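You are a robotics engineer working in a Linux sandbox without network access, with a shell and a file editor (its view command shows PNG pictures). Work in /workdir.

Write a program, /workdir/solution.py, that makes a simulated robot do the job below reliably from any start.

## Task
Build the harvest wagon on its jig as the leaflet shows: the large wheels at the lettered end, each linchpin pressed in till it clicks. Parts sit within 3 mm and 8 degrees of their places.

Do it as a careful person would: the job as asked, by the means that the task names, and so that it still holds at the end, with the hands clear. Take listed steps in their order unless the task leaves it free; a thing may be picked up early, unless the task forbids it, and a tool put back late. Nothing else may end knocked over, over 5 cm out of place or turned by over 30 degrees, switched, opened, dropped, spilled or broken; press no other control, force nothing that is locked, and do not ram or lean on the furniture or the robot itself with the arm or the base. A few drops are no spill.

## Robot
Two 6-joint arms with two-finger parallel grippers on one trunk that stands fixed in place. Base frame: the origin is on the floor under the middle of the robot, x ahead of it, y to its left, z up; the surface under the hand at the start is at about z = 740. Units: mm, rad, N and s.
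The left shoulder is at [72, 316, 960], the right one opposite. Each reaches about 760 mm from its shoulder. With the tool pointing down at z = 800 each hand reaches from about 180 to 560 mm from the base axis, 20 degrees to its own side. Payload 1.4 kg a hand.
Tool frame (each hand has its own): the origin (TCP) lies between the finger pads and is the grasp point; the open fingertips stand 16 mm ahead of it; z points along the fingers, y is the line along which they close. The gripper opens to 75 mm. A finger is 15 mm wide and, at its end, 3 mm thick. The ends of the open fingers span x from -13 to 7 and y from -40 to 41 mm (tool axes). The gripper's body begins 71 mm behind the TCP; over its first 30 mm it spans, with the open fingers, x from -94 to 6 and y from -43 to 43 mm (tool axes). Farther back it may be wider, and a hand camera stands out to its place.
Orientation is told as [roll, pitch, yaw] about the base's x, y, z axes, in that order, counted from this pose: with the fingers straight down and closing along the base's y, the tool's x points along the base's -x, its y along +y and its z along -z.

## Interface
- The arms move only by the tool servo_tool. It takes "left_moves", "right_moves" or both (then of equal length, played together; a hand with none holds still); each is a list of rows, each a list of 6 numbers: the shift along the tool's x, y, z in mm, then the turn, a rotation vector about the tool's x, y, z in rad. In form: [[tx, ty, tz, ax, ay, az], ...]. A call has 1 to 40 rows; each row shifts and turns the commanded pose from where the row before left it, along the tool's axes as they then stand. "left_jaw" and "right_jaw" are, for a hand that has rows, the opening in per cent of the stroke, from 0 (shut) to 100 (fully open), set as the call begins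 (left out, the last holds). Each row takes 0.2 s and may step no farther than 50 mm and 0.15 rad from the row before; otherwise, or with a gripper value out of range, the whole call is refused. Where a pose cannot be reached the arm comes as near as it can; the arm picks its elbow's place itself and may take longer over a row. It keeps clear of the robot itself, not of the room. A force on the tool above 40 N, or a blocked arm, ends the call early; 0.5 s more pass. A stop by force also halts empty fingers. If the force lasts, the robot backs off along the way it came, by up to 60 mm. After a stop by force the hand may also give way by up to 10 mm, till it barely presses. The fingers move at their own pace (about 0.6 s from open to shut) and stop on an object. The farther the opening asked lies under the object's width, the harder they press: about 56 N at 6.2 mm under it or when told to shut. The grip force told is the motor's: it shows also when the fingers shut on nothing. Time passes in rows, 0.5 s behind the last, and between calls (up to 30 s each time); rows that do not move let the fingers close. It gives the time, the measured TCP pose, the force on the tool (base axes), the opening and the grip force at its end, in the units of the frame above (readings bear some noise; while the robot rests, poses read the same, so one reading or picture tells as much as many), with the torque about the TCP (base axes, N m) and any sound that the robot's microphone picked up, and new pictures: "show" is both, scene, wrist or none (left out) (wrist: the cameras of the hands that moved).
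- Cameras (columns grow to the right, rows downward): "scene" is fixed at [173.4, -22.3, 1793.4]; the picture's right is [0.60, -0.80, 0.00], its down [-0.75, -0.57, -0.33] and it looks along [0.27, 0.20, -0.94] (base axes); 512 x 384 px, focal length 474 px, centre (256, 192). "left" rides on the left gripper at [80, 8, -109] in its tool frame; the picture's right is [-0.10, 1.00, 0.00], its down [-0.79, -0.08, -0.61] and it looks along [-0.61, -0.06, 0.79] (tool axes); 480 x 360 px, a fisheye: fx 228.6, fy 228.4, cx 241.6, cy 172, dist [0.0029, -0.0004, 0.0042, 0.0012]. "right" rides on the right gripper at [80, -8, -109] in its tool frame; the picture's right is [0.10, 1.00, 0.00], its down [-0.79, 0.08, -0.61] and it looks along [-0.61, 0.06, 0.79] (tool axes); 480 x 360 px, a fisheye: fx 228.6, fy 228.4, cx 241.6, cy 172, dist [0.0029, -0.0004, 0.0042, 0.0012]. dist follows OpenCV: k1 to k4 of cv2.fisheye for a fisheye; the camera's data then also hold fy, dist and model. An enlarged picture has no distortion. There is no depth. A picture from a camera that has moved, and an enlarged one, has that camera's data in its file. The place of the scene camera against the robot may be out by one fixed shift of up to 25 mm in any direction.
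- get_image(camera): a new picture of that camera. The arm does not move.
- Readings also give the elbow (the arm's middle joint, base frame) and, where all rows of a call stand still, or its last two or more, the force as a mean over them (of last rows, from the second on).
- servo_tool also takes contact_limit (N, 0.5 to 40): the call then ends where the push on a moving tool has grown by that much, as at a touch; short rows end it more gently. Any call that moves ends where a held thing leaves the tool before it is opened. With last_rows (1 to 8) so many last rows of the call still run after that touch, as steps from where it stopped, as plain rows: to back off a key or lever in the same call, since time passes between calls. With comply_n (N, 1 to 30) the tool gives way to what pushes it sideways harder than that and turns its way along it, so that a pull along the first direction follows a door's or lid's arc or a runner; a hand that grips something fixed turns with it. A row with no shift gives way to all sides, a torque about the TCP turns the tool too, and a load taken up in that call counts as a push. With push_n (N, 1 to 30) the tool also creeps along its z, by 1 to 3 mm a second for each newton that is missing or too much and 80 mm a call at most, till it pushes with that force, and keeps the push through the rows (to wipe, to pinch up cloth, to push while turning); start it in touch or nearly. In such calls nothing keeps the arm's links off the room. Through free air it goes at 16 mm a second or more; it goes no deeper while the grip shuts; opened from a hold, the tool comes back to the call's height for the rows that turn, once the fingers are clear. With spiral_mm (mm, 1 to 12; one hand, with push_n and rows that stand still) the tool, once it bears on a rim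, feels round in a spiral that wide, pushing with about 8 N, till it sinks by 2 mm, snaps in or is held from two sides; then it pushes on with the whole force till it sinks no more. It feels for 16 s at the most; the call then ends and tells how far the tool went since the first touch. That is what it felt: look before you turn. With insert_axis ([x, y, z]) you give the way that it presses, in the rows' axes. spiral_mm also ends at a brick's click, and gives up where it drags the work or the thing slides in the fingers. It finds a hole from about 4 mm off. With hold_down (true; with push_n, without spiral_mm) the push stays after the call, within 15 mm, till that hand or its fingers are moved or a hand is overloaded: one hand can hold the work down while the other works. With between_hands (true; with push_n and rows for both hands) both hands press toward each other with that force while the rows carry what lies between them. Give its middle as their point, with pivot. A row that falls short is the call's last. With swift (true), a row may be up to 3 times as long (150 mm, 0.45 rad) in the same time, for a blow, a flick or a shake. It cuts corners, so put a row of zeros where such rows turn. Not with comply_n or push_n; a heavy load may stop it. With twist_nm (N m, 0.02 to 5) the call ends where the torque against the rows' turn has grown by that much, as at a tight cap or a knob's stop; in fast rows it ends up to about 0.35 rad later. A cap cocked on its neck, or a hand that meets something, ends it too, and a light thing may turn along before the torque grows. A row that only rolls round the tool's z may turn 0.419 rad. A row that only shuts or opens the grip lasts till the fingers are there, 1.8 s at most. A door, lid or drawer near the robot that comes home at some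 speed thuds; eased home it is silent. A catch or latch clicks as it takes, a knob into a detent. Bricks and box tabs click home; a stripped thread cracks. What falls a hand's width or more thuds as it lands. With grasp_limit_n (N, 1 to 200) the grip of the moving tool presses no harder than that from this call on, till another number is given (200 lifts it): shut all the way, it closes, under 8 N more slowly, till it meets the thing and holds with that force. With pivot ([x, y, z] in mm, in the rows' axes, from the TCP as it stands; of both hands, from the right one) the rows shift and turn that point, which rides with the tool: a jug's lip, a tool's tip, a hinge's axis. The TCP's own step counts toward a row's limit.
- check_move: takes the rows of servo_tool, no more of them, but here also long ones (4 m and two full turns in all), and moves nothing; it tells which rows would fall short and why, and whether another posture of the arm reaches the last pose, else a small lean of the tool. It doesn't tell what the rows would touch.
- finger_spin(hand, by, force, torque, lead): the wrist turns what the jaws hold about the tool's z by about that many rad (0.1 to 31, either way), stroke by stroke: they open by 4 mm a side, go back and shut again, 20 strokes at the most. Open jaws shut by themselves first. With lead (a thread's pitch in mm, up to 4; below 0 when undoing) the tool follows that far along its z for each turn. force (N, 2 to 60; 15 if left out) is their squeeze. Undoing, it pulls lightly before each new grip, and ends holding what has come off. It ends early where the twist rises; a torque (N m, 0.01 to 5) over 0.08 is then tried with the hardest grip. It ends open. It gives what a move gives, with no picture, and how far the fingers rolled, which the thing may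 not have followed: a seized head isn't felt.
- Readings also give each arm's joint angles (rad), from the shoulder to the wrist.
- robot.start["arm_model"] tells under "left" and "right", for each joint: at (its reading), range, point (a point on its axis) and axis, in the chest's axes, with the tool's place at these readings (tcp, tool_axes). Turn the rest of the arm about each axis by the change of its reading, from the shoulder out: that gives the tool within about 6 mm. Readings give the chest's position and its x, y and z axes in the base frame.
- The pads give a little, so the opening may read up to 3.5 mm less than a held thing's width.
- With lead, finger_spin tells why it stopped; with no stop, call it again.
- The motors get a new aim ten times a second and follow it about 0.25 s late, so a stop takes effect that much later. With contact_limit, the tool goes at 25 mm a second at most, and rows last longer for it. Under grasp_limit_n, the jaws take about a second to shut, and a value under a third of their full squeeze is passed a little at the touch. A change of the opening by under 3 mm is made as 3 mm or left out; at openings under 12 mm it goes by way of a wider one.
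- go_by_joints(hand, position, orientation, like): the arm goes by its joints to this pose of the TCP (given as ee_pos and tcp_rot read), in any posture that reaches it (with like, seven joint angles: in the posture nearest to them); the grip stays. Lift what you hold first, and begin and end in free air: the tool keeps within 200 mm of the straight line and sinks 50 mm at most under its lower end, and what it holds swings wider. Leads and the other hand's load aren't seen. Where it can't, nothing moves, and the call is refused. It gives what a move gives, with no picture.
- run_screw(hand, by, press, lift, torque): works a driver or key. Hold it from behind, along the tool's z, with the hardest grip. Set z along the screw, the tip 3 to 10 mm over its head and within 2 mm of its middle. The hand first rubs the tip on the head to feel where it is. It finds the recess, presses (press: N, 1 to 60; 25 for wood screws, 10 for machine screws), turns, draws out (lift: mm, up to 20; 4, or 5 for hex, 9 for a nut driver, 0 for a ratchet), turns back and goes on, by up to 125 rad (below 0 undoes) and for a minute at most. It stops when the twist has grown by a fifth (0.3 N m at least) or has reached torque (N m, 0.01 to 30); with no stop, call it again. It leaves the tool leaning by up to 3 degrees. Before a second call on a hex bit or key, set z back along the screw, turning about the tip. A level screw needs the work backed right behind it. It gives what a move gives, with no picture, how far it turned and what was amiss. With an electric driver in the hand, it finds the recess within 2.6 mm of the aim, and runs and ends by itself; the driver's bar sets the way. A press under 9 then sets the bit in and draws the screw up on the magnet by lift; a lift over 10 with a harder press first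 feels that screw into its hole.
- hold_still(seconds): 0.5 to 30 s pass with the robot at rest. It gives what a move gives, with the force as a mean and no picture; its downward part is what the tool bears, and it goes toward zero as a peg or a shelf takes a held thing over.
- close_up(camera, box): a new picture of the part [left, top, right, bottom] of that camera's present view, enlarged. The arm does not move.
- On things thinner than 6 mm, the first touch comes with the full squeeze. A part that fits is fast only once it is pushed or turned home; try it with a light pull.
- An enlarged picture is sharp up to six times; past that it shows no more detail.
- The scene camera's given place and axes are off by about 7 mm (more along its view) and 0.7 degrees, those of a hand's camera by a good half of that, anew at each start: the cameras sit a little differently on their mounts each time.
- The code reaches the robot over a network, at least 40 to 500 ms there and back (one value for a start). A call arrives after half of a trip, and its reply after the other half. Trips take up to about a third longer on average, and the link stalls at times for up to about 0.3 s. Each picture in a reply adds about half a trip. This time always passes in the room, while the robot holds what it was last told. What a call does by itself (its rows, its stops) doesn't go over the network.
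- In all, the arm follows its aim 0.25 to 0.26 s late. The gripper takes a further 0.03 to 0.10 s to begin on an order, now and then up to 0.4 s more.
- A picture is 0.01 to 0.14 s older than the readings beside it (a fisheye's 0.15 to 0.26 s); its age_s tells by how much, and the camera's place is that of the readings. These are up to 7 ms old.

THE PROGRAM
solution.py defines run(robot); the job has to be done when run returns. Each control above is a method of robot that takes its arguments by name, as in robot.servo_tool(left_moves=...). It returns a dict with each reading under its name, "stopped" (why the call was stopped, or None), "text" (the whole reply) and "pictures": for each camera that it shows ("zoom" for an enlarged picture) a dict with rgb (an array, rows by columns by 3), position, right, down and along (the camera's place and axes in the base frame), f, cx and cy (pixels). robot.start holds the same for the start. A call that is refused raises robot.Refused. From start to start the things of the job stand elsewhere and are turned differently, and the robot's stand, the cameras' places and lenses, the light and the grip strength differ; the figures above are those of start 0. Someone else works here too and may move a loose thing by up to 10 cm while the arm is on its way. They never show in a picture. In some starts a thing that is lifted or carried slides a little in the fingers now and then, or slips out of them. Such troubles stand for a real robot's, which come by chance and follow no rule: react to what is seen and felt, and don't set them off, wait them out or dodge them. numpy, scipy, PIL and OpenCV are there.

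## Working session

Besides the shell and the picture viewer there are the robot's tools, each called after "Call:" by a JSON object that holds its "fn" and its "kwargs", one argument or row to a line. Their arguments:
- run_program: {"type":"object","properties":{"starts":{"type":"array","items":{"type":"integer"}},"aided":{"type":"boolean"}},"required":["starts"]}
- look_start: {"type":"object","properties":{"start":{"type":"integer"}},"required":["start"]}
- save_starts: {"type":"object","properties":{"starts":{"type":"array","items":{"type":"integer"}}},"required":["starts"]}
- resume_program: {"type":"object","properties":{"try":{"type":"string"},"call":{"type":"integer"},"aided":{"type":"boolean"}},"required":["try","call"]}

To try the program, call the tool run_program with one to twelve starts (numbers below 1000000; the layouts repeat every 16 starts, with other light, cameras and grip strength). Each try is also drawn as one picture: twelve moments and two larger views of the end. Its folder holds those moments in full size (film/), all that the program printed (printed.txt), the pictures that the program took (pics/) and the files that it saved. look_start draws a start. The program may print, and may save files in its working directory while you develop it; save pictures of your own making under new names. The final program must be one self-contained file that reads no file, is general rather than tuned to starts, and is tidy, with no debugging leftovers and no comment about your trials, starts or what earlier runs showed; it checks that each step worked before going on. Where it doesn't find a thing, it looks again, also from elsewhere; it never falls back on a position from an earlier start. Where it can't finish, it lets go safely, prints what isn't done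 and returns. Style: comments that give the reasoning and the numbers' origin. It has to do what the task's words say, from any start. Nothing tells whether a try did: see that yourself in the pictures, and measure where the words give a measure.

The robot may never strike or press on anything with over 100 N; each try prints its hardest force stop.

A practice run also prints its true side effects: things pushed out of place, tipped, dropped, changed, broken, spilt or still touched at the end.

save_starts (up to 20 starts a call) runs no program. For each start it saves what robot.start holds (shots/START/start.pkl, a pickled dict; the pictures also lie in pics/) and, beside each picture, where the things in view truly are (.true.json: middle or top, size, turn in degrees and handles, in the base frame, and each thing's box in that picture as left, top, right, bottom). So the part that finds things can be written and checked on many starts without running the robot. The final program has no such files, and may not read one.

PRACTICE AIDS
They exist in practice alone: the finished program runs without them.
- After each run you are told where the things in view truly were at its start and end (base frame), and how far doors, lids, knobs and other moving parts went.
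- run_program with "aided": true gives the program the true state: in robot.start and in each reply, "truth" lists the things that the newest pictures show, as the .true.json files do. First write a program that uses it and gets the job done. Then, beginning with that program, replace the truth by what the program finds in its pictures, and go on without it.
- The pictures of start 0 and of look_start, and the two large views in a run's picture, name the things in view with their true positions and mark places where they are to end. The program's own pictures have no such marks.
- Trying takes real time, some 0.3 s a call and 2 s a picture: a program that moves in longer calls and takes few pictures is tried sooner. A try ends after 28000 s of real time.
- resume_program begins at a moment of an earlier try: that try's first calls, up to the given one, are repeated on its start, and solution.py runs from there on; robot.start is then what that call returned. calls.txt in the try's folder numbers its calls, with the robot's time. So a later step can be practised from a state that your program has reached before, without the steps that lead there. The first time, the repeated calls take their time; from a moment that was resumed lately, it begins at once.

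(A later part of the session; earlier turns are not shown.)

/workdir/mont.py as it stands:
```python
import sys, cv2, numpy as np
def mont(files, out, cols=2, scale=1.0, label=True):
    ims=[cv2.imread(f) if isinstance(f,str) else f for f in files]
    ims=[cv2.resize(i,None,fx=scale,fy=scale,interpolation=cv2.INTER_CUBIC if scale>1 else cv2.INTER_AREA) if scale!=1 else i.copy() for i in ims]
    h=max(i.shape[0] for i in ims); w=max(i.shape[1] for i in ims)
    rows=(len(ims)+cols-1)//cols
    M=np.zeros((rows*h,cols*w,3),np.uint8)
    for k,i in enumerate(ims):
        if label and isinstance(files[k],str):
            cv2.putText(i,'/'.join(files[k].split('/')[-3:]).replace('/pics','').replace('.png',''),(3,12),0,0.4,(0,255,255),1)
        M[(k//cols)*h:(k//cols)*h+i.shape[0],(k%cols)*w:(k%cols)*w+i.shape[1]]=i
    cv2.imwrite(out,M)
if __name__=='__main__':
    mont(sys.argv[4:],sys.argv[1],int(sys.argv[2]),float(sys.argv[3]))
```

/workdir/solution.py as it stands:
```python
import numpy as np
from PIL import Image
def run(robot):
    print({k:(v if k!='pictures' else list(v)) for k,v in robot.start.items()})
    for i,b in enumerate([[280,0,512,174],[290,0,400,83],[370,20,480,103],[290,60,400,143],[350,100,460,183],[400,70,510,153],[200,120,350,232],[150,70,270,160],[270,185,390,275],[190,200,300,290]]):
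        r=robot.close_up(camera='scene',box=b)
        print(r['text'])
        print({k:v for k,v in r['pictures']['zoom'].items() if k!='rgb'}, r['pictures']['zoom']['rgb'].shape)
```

View /workdir/v/a.png

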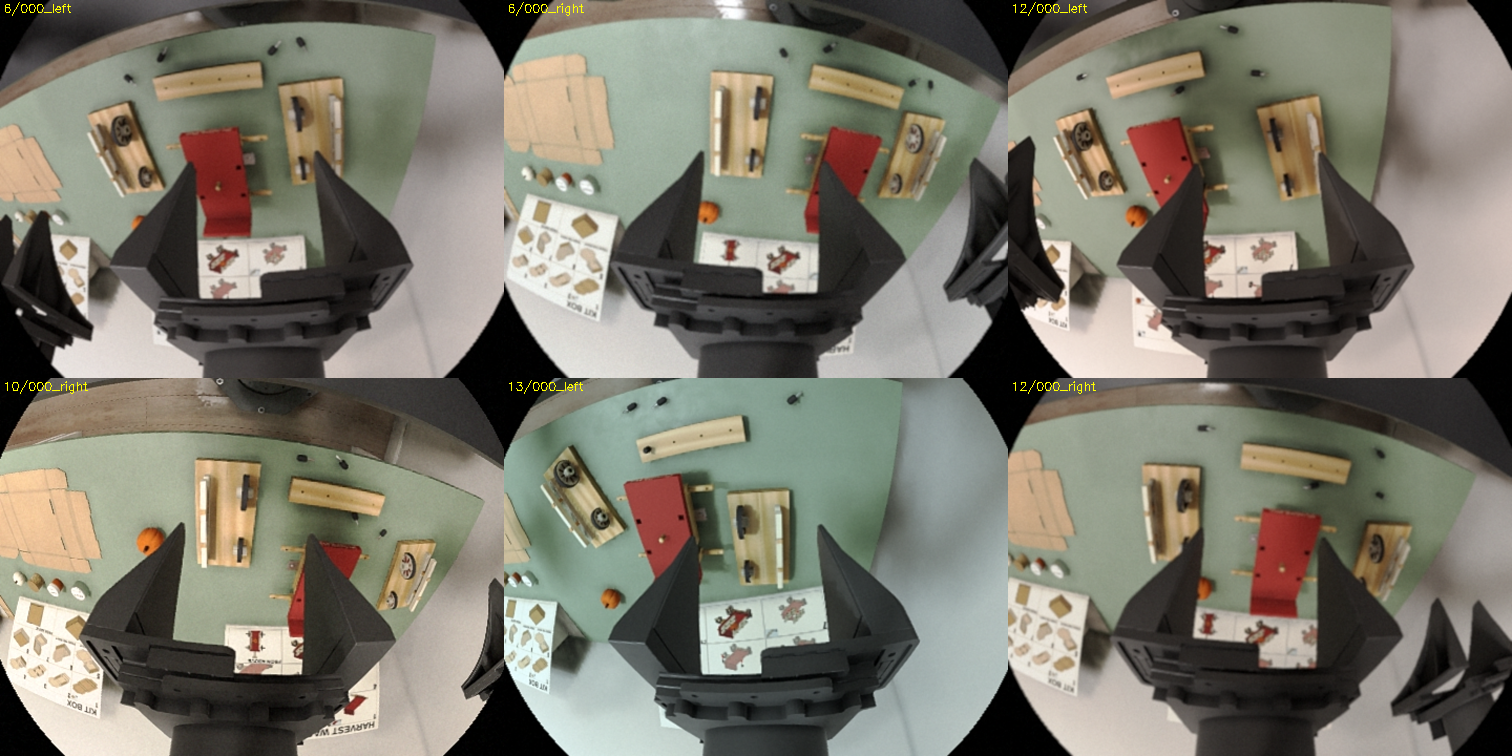

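```bash
mkdir -p /workdir/src; cd /workdir
cat > src/kin.py <<'EOF'
import numpy as np
from scipy.spatial.transform import Rotation

X, Y, Z = np.eye(3)
DOWN = np.diag([-1.0, 1.0, -1.0])

def unit(v):
    v = np.asarray(v, float)
    return v / np.linalg.norm(v)

def rot(v):
    v = np.asarray(v, float)
    a = np.sqrt(v @ v)
    K = np.array([[0, -v[2], v[1]], [v[2], 0, -v[0]], [-v[1], v[0], 0]])
    if a < 1e-9:
        return np.eye(3) + K
    return np.eye(3) + np.sin(a) / a * K + (1 - np.cos(a)) / a ** 2 * K @ K

def rotvec(R):
    return Rotation.from_matrix(R).as_rotvec()

def pose(R=None, p=(0, 0, 0)):
    T = np.eye(4)
    if R is not None: T[:3, :3] = R
    T[:3, 3] = p
    return T

def inv(T):
    return pose(T[:3, :3].T, -T[:3, :3].T @ T[:3, 3])

def apply(T, P):
    return np.asarray(P, float) @ T[:3, :3].T + T[:3, 3]

BASE = {'left': np.array([60.0, 300.0, 960.0]), 'right': np.array([60.0, -300.0, 960.0])}
SIGN = {'left': np.array([-1, 1, 1, 1, -1, -1.0]), 'right': np.ones(6)}
LO = np.array([-2.583, -1.536, 0.035, -1.536, 0.035, -2.059])
HI = np.array([3.019, 2.059, 3.054, 1.536, 3.107, 2.059])
H = np.pi / 2

def chain(side, q):
    """frames of the six joints (point, axis) and tool"""
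    s = SIGN[side]
    R = rot(Z * q[0] * s[0]); p = BASE[side].copy()
    pts, axes = [p], [Z * s[0]]
    p = p + R @ (20, 0, 0); pts.append(p); axes.append(R[:, 1]); R = R @ rot(Y * q[1])
    p = p + R @ (0, 0, 264); pts.append(p); axes.append(R[:, 1]); R = R @ rot(Y * (q[2] - H))
    p = p + R @ (245, 0, 60); pts.append(p); axes.append(R[:, 1]); R = R @ rot(Y * (q[3] - H))
    p = p + R @ (0, 0, -74); pts.append(p); axes.append(-R[:, 0] * s[4]); R = R @ rot(-X * s[4] * (q[4] - H))
    pts.append(p); axes.append(-R[:, 2] * s[5]); R = R @ rot(-Z * s[5] * q[5])
    return np.array(pts), np.array(axes), pose(R @ DOWN, p + R @ (-44, 0, -166.3))

def fk(side, q):
    return chain(side, q)[2]
EOF
python3 - <<'EOF'
import pickle,sys
sys.path.insert(0,'src')
from kin import *
np.set_printoptions(precision=3,suppress=True,linewidth=150)
for s in [0,1,6,10]:
  d=pickle.load(open(f'shots/{s}/start.pkl','rb'))
  for side in ['left','right']:
    q=np.delete(d['arm_model'][side]['at'],2)
    T=fk(side,q); print(q,T[:3,3]-d[side+'_ee_pos'],Rotation.from_matrix(T[:3,:3]@DOWN).as_euler('xyz'),d[side+'_tcp_rot'])
print(d['pictures']['left']['position'].tolist(),d['pictures']['left']['right'].tolist())
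EOF
```

```text
[-0.902  0.052  1.667  1.419  1.582 -0.901] [-0.015 -0.043 -0.014] [0.01  0.007 0.001] [0.011, 0.007, 0.002]
[ 0.003  0.471  1.626  1.055  1.563 -0.003] [-0.033 -0.01  -0.097] [0.008 0.011 0.006] [0.007, 0.011, 0.007]
[-0.197 -0.038  1.755  1.422  1.564 -0.205] [-0.108 -0.051  0.055] [-0.006 -0.004 -0.008] [-0.007, -0.004, -0.007]
[-0.214  0.124  1.6    1.415  1.589 -0.208] [ 0.009 -0.147 -0.221] [-0.018  0.002 -0.006] [-0.019, 0.002, -0.007]
[0.77  0.304 1.363 1.469 1.577 0.765] [-0.136  0.076 -0.017] [ 0.001 -0.008 -0.005] [0.0, -0.009, -0.005]
[0.428 0.094 1.536 1.504 1.563 0.428] [ 0.165 -0.163  0.079] [ 0.011 -0.004 -0.001] [0.011, -0.004, 0.0]
[0.112 0.012 1.706 1.422 1.578 0.113] [0.054 0.013 0.006] [ 0.007 -0.002  0.   ] [0.007, -0.002, 0.0]
[0.808 0.391 1.248 1.499 1.564 0.806] [-0.06  -0.017  0.005] [0.007 0.003 0.002] [0.007, 0.004, 0.002]
[209.3, 278.8, 1117.1] [0.0966, 0.9954, 0.0061]
```

```bash
cd /workdir; cat >> src/kin.py <<'EOF'

def ik(side, T):
    """joint angles (elbow up) or None; limits are not checked"""
    s = SIGN[side]
    w = T[:3, 3] - 44 * T[:3, 0] - 166.3 * T[:3, 2] - BASE[side]
    a = np.arctan2(w[1], w[0])
    M = rot(-Z * a) @ T[:3, :3] @ DOWN
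    pitch = np.arctan2(M[0, 2], M[2, 2])
    roll = -np.arcsin(np.clip(M[1, 2], -1, 1))
    spin = np.arctan2(M[1, 0], M[1, 1])
    r = np.hypot(w[0], w[1]) - 20 + 74 * np.sin(pitch)
    h = w[2] + 74 * np.cos(pitch)
    fore = np.hypot(245, 60)
    c = (r * r + h * h - 264 ** 2 - fore ** 2) / (2 * 264 * fore)
    if abs(c) >= 1:
        return None
    bend = np.arccos(c)
    q1 = np.arctan2(r, h) - np.arctan2(fore * np.sin(bend), 264 + fore * c)
    q2 = bend + np.arctan2(60, 245)
    q3 = (pitch - q1 - q2 + 2 * H + np.pi) % (2 * np.pi) - np.pi
    return np.array([a * s[0], q1, q2, q3, H - roll * s[4], -spin * s[5]])
EOF
python3 - <<'EOF'
import sys
sys.path.insert(0,'src')
from kin import *
np.set_printoptions(precision=3,suppress=True,linewidth=150)
rng=np.random.default_rng(0)
for i in range(6):
    q=np.array([0,0.4,1.5,0.8,1.57,0])+rng.uniform(-.7,.7,6)
    for side in ['left','right']:
        print(ik(side,fk(side,q))-q)
EOF
cat > exp_head.py <<'EOF'

import pickle, time
class Rec:
    def __init__(s, robot):
        s.r = robot; s.log = [('start', {}, robot.start)]; s.start = robot.start; s.Refused = robot.Refused; s.last = robot.start
    def __getattr__(s, n):
        f = getattr(s.r, n)
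        def g(**k):
            o = f(**k); s.log.append((n, k, o))
            if 'left_ee_pos' in o: s.last = o
            return o
        return g
    def save(s):
        pickle.dump(s.log, open('log.pkl', 'wb'))
def readT(o, side):
    return pose(Rotation.from_euler('xyz', o[side + '_tcp_rot']).as_matrix() @ DOWN, o[side + '_ee_pos'])
def rows_to(A, B, mm=30, rad=0.1):
    d = B[:3, 3] - A[:3, 3]; w = rotvec(A[:3, :3].T @ B[:3, :3])
    n = int(max(1, np.ceil(np.linalg.norm(d) / mm), np.ceil(np.linalg.norm(w) / rad)))
    return [[float(v) for v in np.r_[(A[:3, :3] @ rot(w * i / n)).T @ d / n, w / n]] for i in range(n)]
def ori(yaw=0, tilt=0, roll=0):
    return rot(Z * np.radians(yaw)) @ rot(-Y * np.radians(tilt)) @ rot(X * np.radians(roll)) @ DOWN
np.set_printoptions(precision=2, suppress=True, linewidth=150)
EOF
cat > e1.py <<'EOF'
def run(robot):
    R = Rec(robot)
    cmd = {s: readT(R.start, s) for s in ('left', 'right')}
    def go(side, T, **k):
        o = R.servo_tool(**{side + '_moves': rows_to(cmd[side], T)}, **k); cmd[side] = T
        M = readT(o, side)
        print(side, T[:3, 3], 'err', M[:3, 3] - T[:3, 3], np.degrees(rotvec(M[:3, :3] @ T[:3, :3].T)), o['stopped'], o['clock'], o[side + '_ft_force'], (np.delete(o[side + '_joint angles'], 2) - ik(side, T)) * 1000)
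        return o
    try:
        for i in range(3):
            o = go('left', cmd['left'])
        print(o['text'])
        go('right', pose(ori(-20), (300, -420, 1000)))
        go('left', pose(ori(0), (300, 350, 1000)))
        for b in [[230, 150, 315, 214], [270, 160, 355, 224], [240, 185, 325, 249], [280, 185, 365, 249], [240, 235, 325, 299], [270, 240, 355, 304], [350, 235, 435, 299], [180, 170, 265, 234]]:
            R.close_up(camera='scene', box=b)
        T = pose(ori(-10, 10), (400, 60, 830))
        go('left', T, show='both')
        for d in [(1, 0, 0)] * 4 + [(-1, 0, 0)] * 5 + [(0, 1, 0)] * 4 + [(0, -1, 0)] * 5 + [(0, 0, 1)] * 4 + [(0, 0, -1)] * 5 + [(3, 0, 0)] * 3 + [(0, 3, 0)] * 3 + [(0, 0, 3)] * 3:
            T = pose(T[:3, :3], T[:3, 3] + d); go('left', T)
        for i in range(3):
            go('left', T)
        o = R.hold_still(seconds=3); print(readT(o, 'left')[:3, 3] - T[:3, 3])
        for b in [[0, 0, 480, 360], [120, 80, 360, 260], [160, 110, 320, 230], [200, 140, 280, 200], [100, 60, 260, 180]]:
            o = R.close_up(camera='left', box=b); print(o['text'], {k: v for k, v in o['pictures']['zoom'].items() if k != 'rgb'})
        go('left', T, left_jaw=15, show='both')
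        o = R.close_up(camera='left', box=[180, 125, 300, 215])
        go('left', T, left_jaw=0, show='both')
        o = R.close_up(camera='left', box=[180, 125, 300, 215])
    finally:
        R.save()
EOF
cat src/kin.py exp_head.py e1.py > solution.py
```

```text
[ 0. -0.  0. -0.  0. -0.]
[ 0. -0.  0. -0.  0. -0.]
[ 0. -0.  0. -0.  0.  0.]
[ 0. -0.  0. -0.  0.  0.]
[ 0.  0. -0.  0.  0.  0.]
[ 0.  0. -0.  0.  0.  0.]
[ 0.  0. -0.  0.  0. -0.]
[ 0.  0. -0.  0.  0. -0.]
[ 0.  0.  0. -0.  0.  0.]
[ 0.  0.  0. -0.  0.  0.]
[-0.  0. -0.  0.  0. -0.]
[-0.  0. -0.  0.  0. -0.]
```

Call:
{"fn": "run_program", "kwargs": {
  "starts": [6]
}}

```text
start 6: the program ran to its end; ended at 52 s after 63 calls; force stops 0; side effects: none; picture: runs/003_start6/film.png
truly, at the start (base frame, mm): large wheel middle [331.0, 103.0, 775.0], turned -174.0 degrees; small wheel middle [441.0, 114.0, 769.0], turned 6.0 degrees; stake side middle [383.0, 169.0, 769.0], turned -84.0 degrees; large wheel middle [324.0, -194.0, 775.0], turned -178.0 degrees; small wheel middle [434.0, -190.0, 769.0], turned 2.0 degrees; stake side middle [384.0, -252.0, 769.0], turned -88.0 degrees; wagon pumpkin middle [591.0, -276.0, 766.0], turned -6.0 degrees; linchpin middle [230.0, 120.0, 745.0], turned 28.0 degrees; linchpin middle [231.0, 79.0, 745.0], turned 137.0 degrees; linchpin middle [216.0, -92.0, 745.0], turned 137.0 degrees; linchpin middle [246.0, -161.0, 745.0], turned 35.0 degrees; linchpin block middle [270.0, -30.0, 748.0], turned -90.0 degrees; wagon bed middle [457.0, -30.0, 805.0], turned -90.0 degrees; wheel rack middle [383.0, -222.0, 748.0], turned -88.0 degrees; wheel rack middle [386.0, 139.0, 748.0], turned -84.0 degrees
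truly, at the end (base frame, mm): large wheel middle [331.0, 103.0, 775.0], turned -174.0 degrees; small wheel middle [441.0, 114.0, 769.0], turned 6.0 degrees; stake side middle [383.0, 169.0, 769.0], turned -84.0 degrees; large wheel middle [324.0, -194.0, 775.0], turned -178.0 degrees; small wheel middle [434.0, -190.0, 769.0], turned 2.0 degrees; stake side middle [384.0, -252.0, 769.0], turned -88.0 degrees; wagon pumpkin middle [591.0, -276.0, 766.0], turned -6.0 degrees; linchpin middle [230.0, 120.0, 745.0], turned 28.0 degrees; linchpin middle [231.0, 79.0, 745.0], turned 137.0 degrees; linchpin middle [216.0, -92.0, 745.0], turned 137.0 degrees; linchpin middle [246.0, -161.0, 745.0], turned 35.0 degrees; wagon bed middle [457.0, -30.0, 805.0], turned -90.0 degrees; wheel rack middle [386.0, 139.0, 748.0], turned -84.0 degrees; linchpin block middle [270.0, -30.0, 748.0], turned -90.0 degrees; brown kit box inner wall middle [380.0, -518.0, 741.0], turned to 0.0 degrees (shut 90.0, open 0.0); brown kit box wall top middle [380.0, -545.0, 741.0], turned to -0.0 degrees (shut 90.0, open 0.0)
truly, parts that move: brown kit box inner wall turns from 90 (shut) to 0 (open) degrees: 0 at the start, 0 to 0 on the way, 0 at the end; brown kit box wall top turns from 90 (shut) to 0 (open) degrees: -0 at the start, -0 to -0 on the way, -0 at the end; brown kit box right front ear turns from 90 (shut) to 0 (open) degrees: -0 at the start, -0 to -0 on the way, -0 at the end; brown kit box front wall turns from 90 (shut) to 0 (open) degrees: -0 at the start, -0 to -0 on the way, -0 at the end
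ne 38.9 [2.2, -1.8, -0.3] [-1.36  2.57 -2.1  -0.46 -2.4   6.7 ]
left [408.  68. 829.] err [-1.6 -0.1 -2.5] [0.19 0.46 0.34] None 39.8 [1.4, -1.1, -0.3] [ 1.46  6.72 -0.61  4.29 -1.47  6.45]
left [408.  68. 832.] err [-1.3 -0.2 -3.3] [0.04 0.26 0.32] None 40.6 [-0.8, 0.5, -2.7] [ 1.46  6.04  3.82 -4.45 -1.47  5.45]
left [408.  68. 835.] err [-2.1  0.7 -4.5] [0.08 0.48 0.32] None 41.4 [-0.9, 0.0, -0.9] [-0.54  5.25  9.39 -7.24 -1.47  5.45]
left [408.  68. 838.] err [-1.8  0.4 -4.5] [0.08 0.48 0.2 ] None 42.2 [-0.3, -0.3, -0.8] [-0.54  5.37  8.12 -6.08 -1.47  5.45]
left [408.  68. 838.] err [-1.8  0.4 -4.5] [0.08 0.48 0.2 ] None 43.1 [-0.8, -0.5, -1.0] [-0.54  5.37  8.12 -6.08 -1.47  5.45]
left [408.  68. 838.] err [-1.8  0.4 -4.5] [0.06 0.37 0.2 ] None 43.9 [-0.3, 0.2, -1.1] [-0.54  5.37  8.12 -6.08 -1.47  5.45]
left [408.  68. 838.] err [-1.7  0.4 -4.4] [0.06 0.37 0.2 ] None 44.7 [-0.6, -0.2, -1.4] [-0.54  5.37  8.12 -6.08 -1.47  5.45]
[-1.6  0.4 -4.2]
0.49 times; it has an f, cx and cy of its own {'position': array([311.5,  94. , 928.9]), 'right': array([0.26, 0.96, 0.02]), 'down': array([ 0.65, -0.19,  0.74]), 'along': array([ 0.71, -0.18, -0.68]), 'f': 111.9, 'cx': 239.8, 'cy': 239.8, 'age_s': 0.244}
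1.70 times; it has an f, cx and cy of its own {'position': array([311.5,  94. , 928.9]), 'right': array([0.26, 0.96, 0.02]), 'down': array([ 0.65, -0.19,  0.74]), 'along': array([ 0.71, -0.18, -0.68]), 'f': 389.2, 'cx': 243.7, 'cy': 244.3, 'age_s': 0.225}
2.80 times; it has an f, cx and cy of its own {'position': array([311.5,  94. , 928.9]), 'right': array([0.26, 0.96, 0.02]), 'down': array([ 0.65, -0.19,  0.74]), 'along': array([ 0.71, -0.18, -0.68]), 'f': 640.9, 'cx': 245.1, 'cy': 246.1, 'age_s': 0.238}
5.91 times; it has an f, cx and cy of its own {'position': array([311.5,  94. , 928.9]), 'right': array([0.26, 0.96, 0.02]), 'down': array([ 0.65, -0.19,  0.74]), 'along': array([ 0.71, -0.18, -0.68]), 'f': 1350.1, 'cx': 249.7, 'cy': 252.0, 'age_s': 0.242}
2.40 times; it has an f, cx and cy of its own {'position': array([311.5,  94. , 928.9]), 'right': array([0.26, 0.96, 0.02]), 'down': array([ 0.65, -0.19,  0.74]), 'along': array([ 0.71, -0.18, -0.68]), 'f': 548.0, 'cx': 431.6, 'cy': 399.7, 'age_s': 0.235}
left [408.  68. 838.] err [-0.6  0.2 -1.3] [0.05 0.31 0.03] None 50.4 [-0.7, 0.2, -0.3] [-0.54  2.37  1.12  0.92 -1.47 -0.55]
left [408.  68. 838.] err [-0.6  0.5 -0.7] [0.05 0.31 0.03] None 51.8 [-1.1, -0.8, -1.0] [-0.54  4.37 -2.88  3.92 -1.47 -0.55]
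```

```bash
cd /workdir; grep -n "^left \|^right " runs/003_start6/printed.txt | cut -c1-150; P=runs/003_start6/pics; ls $P/*.png | tr '\n' ' '; python3 mont.py v/a.png 3 1.0 $P/00[1-8]_zoom.png $P/009_scene.png
```

```text
1:left [ 268.3   57.3 1007.3] err [0. 0. 0.] [0. 0. 0.] None 0.8 [0.0, 0.9, 0.5] [ 0.58 -0.01 -0.37  0.29  0.97 -0.4 ]
2:left [ 268.3   57.3 1007.3] err [0. 0. 0.] [0. 0. 0.] None 1.6 [0.2, -0.5, 1.0] [ 0.58 -0.01 -0.37  0.29  0.97 -0.4 ]
3:left [ 268.3   57.3 1007.3] err [0. 0. 0.] [0. 0. 0.] None 2.4 [0.1, 0.5, -0.6] [ 0.58 -0.01 -0.37  0.29  0.97 -0.4 ]
23:left joints allow a turn about the tool's z of: [2.967, -1.222]
26:right [ 300. -420. 1000.] err [-1.4  0.3 -0.4] [ 0.17  0.12 -0.11] None 4.9 [3.3, 0.0, 1.3] [-1.47 -2.36  5.54  0.23  0.2  -0.54]
27:left [ 300.  350. 1000.] err [-2.3  2.3  0.3] [0.8  0.17 0.11] None 7.5 [-2.7, -1.4, -2.0] [-1.73 -7.26  7.06  0.61 14.2  -0.73]
28:left [400.  60. 830.] err [-2.   1.   1.6] [-0.16  0.41  0.05] None 12.0 [-3.6, 2.4, 0.6] [-1.32 -6.08  2.11  7.6  -7.58 -1.06]
29:left [401.  60. 830.] err [-2.3  1.4  1. ] [-0.16  0.41  0.05] None 12.9 [-1.7, 1.0, -0.5] [-2.   -8.09  7.22  3.6  -5.37  0.24]
30:left [402.  60. 830.] err [-1.6  0.6  1.5] [-0.24  0.25  0.04] None 13.7 [-1.9, 2.1, 0.7] [-2.7  -7.11  5.35  1.58 -5.16  1.54]
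31:left [403.  60. 830.] err [-2.3  0.   1.1] [-0.24  0.25  0.04] None 14.6 [-0.5, 1.3, -1.9] [ 0.61 -7.14  7.5   1.55 -4.96  2.83]
32:left [404.  60. 830.] err [-1.6  0.4  0.7] [-0.26  0.14  0.15] None 15.4 [-2.9, 2.0, 0.8] [-2.09 -6.18  7.67 -0.49 -4.75  2.12]
33:left [403.  60. 830.] err [-1.  -0.3  1.1] [-0.26  0.14  0.15] None 16.2 [0.9, -0.4, -0.7] [ 0.61 -5.14  3.5  -0.45 -4.96  2.83]
34:left [402.  60. 830.] err [-0.3 -0.5  0.8] [-0.26  0.14  0.04] None 17.1 [4.0, -1.5, 0.5] [-0.7  -2.11 -1.65  1.58 -5.16  1.54]
35:left [401.  60. 830.] err [-0.6  0.  -0.5] [-0.11  0.34  0.12] None 17.9 [1.2, 0.0, 0.1] [-2.    0.91  0.22  2.6  -5.37  0.24]
36:left [400.  60. 830.] err [-0.1  0.1 -0.8] [-0.11  0.34  0.  ] None 18.7 [1.4, -1.1, -0.4] [-1.32  3.92 -2.89  2.6  -5.58 -1.06]
37:left [399.  60. 830.] err [-0.8  1.  -2.1] [-0.01  0.61 -0.05] None 19.6 [2.4, -2.6, 0.0] [-2.64  4.92 -0.97  2.59 -5.79 -2.36]
38:left [399.  61. 830.] err [-2.3  1.6 -3. ] [ 0.12  0.71 -0.03] None 20.4 [2.5, -0.2, 0.2] [-2.71  4.03  6.46  1.19 -5.48 -0.45]
39:left [399.  62. 830.] err [-1.4  1.9 -2.9] [0.12 0.71 0.2 ] None 21.3 [1.6, -1.2, -0.8] [-4.78  6.12  2.91  2.78 -7.18 -0.54]
40:left [399.  63. 830.] err [-1.8  0.5 -2.9] [0.12 0.71 0.2 ] None 22.1 [1.5, -1.2, -0.7] [-0.84  8.2  -0.62  4.36 -4.87  3.38]
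41:left [399.  64. 830.] err [-1.8  0.4 -2.9] [0.12 0.71 0.2 ] None 23.0 [2.2, -1.7, -0.1] [-0.9   8.28 -1.13  3.93 -4.56  3.3 ]
42:left [399.  63. 830.] err [-2.2  0.7 -3.1] [0.12 0.71 0.09] None 23.8 [1.9, -0.8, -0.6] [-0.84  6.2   2.38  2.36 -4.87  1.38]
43:left [399.  62. 830.] err [-2.1  1.7 -3.1] [0.12 0.71 0.09] None 24.6 [-0.5, -0.7, -0.8] [-2.78  4.12  5.91  2.78 -5.18 -0.54]
44:left [399.  61. 830.] err [-2.7  1.5 -2.6] [ 0.12  0.71 -0.03] None 25.4 [2.1, -2.2, -0.1] [-0.71  2.03  9.46 -0.81 -5.48 -0.45]
45:left [399.  60. 830.] err [-2.3  2.  -2.4] [-0.01  0.61 -0.05] None 26.3 [-5.1, 3.4, -0.2] [-2.64 -0.08 10.03 -0.41 -5.79 -2.36]
46:left [399.  59. 830.] err [-0.6  1.4 -0.6] [-0.17  0.35  0.05] None 27.1 [-0.9, 0.7, -0.9] [-4.56 -2.19  6.62 -2.03 -6.09 -2.26]
47:left [399.  59. 831.] err [-0.6  1.4 -1.5] [-0.17  0.35  0.05] None 27.9 [-0.8, 1.2, -0.1] [-4.56 -0.74  8.42 -5.28 -6.09 -2.26]
48:left [399.  59. 832.] err [ 0.1  0.8 -1.6] [-0.24  0.25  0.04] None 28.8 [-1.1, 0.7, 0.1] [-3.56  0.71  4.23 -5.54 -6.09 -2.26]
49:left [399.  59. 833.] err [-1.   0.8 -2.1] [-0.17  0.35  0.05] None 29.6 [-0.2, 1.2, -2.1] [-3.56  2.14  6.07 -4.81 -6.09 -1.26]
50:left [399.  59. 834.] err [-1.   0.9 -3.5] [-0.17  0.35 -0.07] None 30.4 [-1.0, 0.4, -0.3] [-3.56  3.56  7.92 -8.08 -6.09 -2.26]
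51:left [399.  59. 833.] err [-0.8  1.1 -2.5] [-0.17  0.35  0.05] None 31.3 [-0.4, 1.3, -1.5] [-3.56  2.14  6.07 -4.81 -6.09 -2.26]
52:left [399.  59. 832.] err [-0.8  1.2 -1.5] [-0.17  0.35  0.05] None 32.1 [0.3, 0.1, -0.1] [-3.56  0.71  4.23 -1.54 -6.09 -2.26]
53:left [399.  59. 831.] err [-0.4  1.9 -0.7] [-0.16  0.41  0.05] None 33.0 [-6.3, 3.7, -0.2] [-4.56 -0.74  2.42  1.72 -6.09 -2.26]
54:left [399.  59. 830.] err [-0.5  0.9  0.3] [-0.17  0.35  0.05] None 33.9 [0.3, -0.5, 0.4] [-3.56 -2.19  0.62  2.97 -6.09 -2.26]
55:left [399.  59. 829.] err [-0.8  0.3  1.3] [-0.26  0.14  0.04] None 34.7 [5.9, -4.6, 0.6] [-1.56 -3.66  2.83  2.22 -6.09 -1.26]
56:left [402.  59. 829.] err [-1.9  0.   1. ] [-0.26  0.14  0.15] None 35.6 [-8.3, 5.4, -1.7] [ 0.39 -7.68  9.16 -1.8  -5.47  2.64]
57:left [405.  59. 829.] err [-0.6 -0.8  1.2] [-0.53 -0.11  0.23] None 36.5 [-4.7, 3.3, -0.8] [-0.71 -7.79  7.7  -5.95 -4.85  5.51]
58:left [408.  59. 829.] err [-0.7 -0.8  0.8] [-0.55 -0.22  0.23] None 37.3 [-1.9, 1.4, 0.5] [ 0.15 -8.   11.45 -9.23 -4.24  5.32]
59:left [408.  62. 829.] err [ 0.6 -1.9  0.9] [-0.44 -0.24  0.36] None 38.1 [-1.1, -0.5, -0.8] [ 1.87 -1.67  0.59 -4.3  -3.32  7.99]
60:left [408.  65. 829.] err [ 0.  -0.9 -0.6] [-0.21  0.13  0.28] None 38.9 [2.2, -1.8, -0.3] [-1.36  2.57 -2.1  -0.46 -2.4   6.7 ]
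61:left [408.  68. 829.] err [-1.6 -0.1 -2.5] [0.19 0.46 0.34] None 39.8 [1.4, -1.1, -0.3] [ 1.46  6.72 -0.61  4.29 -1.47  6.45]
62:left [408.  68. 832.] err [-1.3 -0.2 -3.3] [0.04 0.26 0.32] None 40.6 [-0.8, 0.5, -2.7] [ 1.46  6.04  3.82 -4.45 -1.47  5.45]
63:left [408.  68. 835.] err [-2.1  0.7 -4.5] [0.08 0.48 0.32] None 41.4 [-0.9, 0.0, -0.9] [-0.54  5.25  9.39 -7.24 -1.47  5.45]
64:left [408.  68. 838.] err [-1.8  0.4 -4.5] [0.08 0.48 0.2 ] None 42.2 [-0.3, -0.3, -0.8] [-0.54  5.37  8.12 -6.08 -1.47  5.45]
65:left [408.  68. 838.] err [-1.8  0.4 -4.5] [0.08 0.48 0.2 ] None 43.1 [-0.8, -0.5, -1.0] [-0.54  5.37  8.12 -6.08 -1.47  5.45]
66:left [408.  68. 838.] err [-1.8  0.4 -4.5] [0.06 0.37 0.2 ] None 43.9 [-0.3, 0.2, -1.1] [-0.54  5.37  8.12 -6.08 -1.47  5.45]
67:left [408.  68. 838.] err [-1.7  0.4 -4.4] [0.06 0.37 0.2 ] None 44.7 [-0.6, -0.2, -1.4] [-0.54  5.37  8.12 -6.08 -1.47  5.45]
74:left [408.  68. 838.] err [-0.6  0.2 -1.3] [0.05 0.31 0.03] None 50.4 [-0.7, 0.2, -0.3] [-0.54  2.37  1.12  0.92 -1.47 -0.55]
75:left [408.  68. 838.] err [-0.6  0.5 -0.7] [0.05 0.31 0.03] None 51.8 [-1.1, -0.8, -1.0] [-0.54  4.37 -2.88  3.92 -1.47 -0.55]
runs/003_start6/pics/000_left.png runs/003_start6/pics/000_right.png runs/003_start6/pics/000_scene.png runs/003_start6/pics/007_zoom.png runs/003_start6/pics/008_zoom.png runs/003_start6/pics/009_zoom.png runs/003_start6/pics/010_zoom.png runs/003_start6/pics/011_zoom.png runs/003_start6/pics/012_zoom.png runs/003_start6/pics/013_zoom.png runs/003_start6/pics/014_zoom.png runs/003_start6/pics/015_left.png runs/003_start6/pics/015_scene.png runs/003_start6/pics/062_zoom.png runs/003_start6/pics/063_zoom.png runs/003_start6/pics/064_zoom.png runs/003_start6/pics/065_zoom.png runs/003_start6/pics/067_zoom.png runs/003_start6/pics/068_left.png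 runs/003_start6/pics/068_scene.png runs/003_start6/pics/069_zoom.png runs/003_start6/pics/070_left.png runs/003_start6/pics/070_scene.png runs/003_start6/pics/071_zoom.png [ WARN:0@0.020] global loadsave.cpp:275 findDecoder imread_('runs/003_start6/pics/009_scene.png'): can't open/read file: check file path/integrity
Traceback (most recent call last):
  File "/workdir/mont.py", line 14, in <module>
    mont(sys.argv[4:],sys.argv[1],int(sys.argv[2]),float(sys.argv[3]))
    ~~~~^^^^^^^^^^^^^^^^^^^^^^^^^^^^^^^^^^^^^^^^^^^^^^^^^^^^^^^^^^^^^^
  File "/workdir/mont.py", line 4, in mont
    ims=[cv2.resize(i,None,fx=scale,fy=scale,interpolation=cv2.INTER_CUBIC if scale>1 else cv2.INTER_AREA) if scale!=1 else i.copy() for i in ims]
                                                                                                                            ^^^^^^
AttributeError: 'NoneType' object has no attribute 'copy'
```

View /workdir/v/a.png

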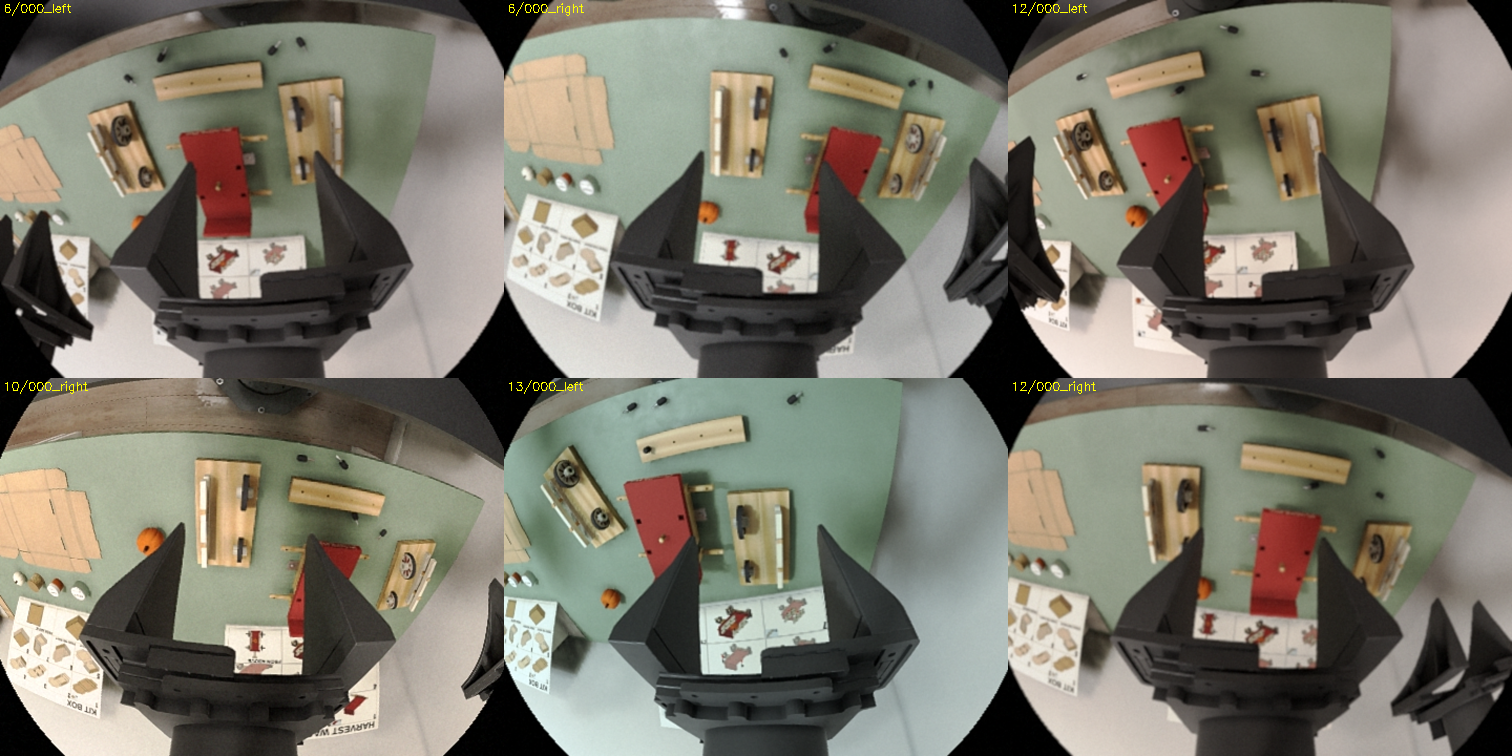

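```bash
cd /workdir; P=runs/003_start6/pics; sed -n 4,25p runs/003_start6/printed.txt | cut -c1-200; python3 mont.py v/a.png 3 1.0 $P/00[7-9]_zoom.png $P/01[0-4]_zoom.png $P/015_scene.png;  python3 mont.py v/b.png 3 1.0 $P/015_left.png $P/06[2-7]_zoom.png $P/069_zoom.png $P/070_left.png $P/071_zoom.png
```

```text
clock: 2.4
left_ee_pos: [268.3, 57.3, 1007.3]
left_tcp_rot: [0.0, -0.009, -0.005]
left_ft_force: [0.1, 0.5, -0.6]
left_mean force: [0.34, -0.12, -0.15]
left_wrist_torque: [0.03, -0.01, 0.01]
left_opening: 75.2
left_finger_force: 0.0
left_joint angles: [0.77, 0.304, 0.0, 1.363, 1.468, 1.578, 0.764]
left_elbow: [130.8, 231.0, 1212.1]
right_ee_pos: [283.5, -176.3, 1027.8]
right_tcp_rot: [0.011, -0.004, -0.002]
right_ft_force: [-0.4, 0.3, -0.4]
right_mean force: [0.14, 0.17, -0.04]
right_wrist_torque: [-0.04, 0.03, 0.01]
right_opening: 75.2
right_finger_force: 0.0
right_joint angles: [0.428, 0.094, 0.0, 1.536, 1.504, 1.562, 0.428]
right_elbow: [101.0, -281.4, 1222.9]
left joints allow a turn about the tool's z of: [2.967, -1.222]
chest position: [-0.0, -0.2, 960.0]
chest axes: [[1.0, 0.0, 0.0], [0.0, 1.0, 0.0], [0.0, 0.0, 1.0]]
```

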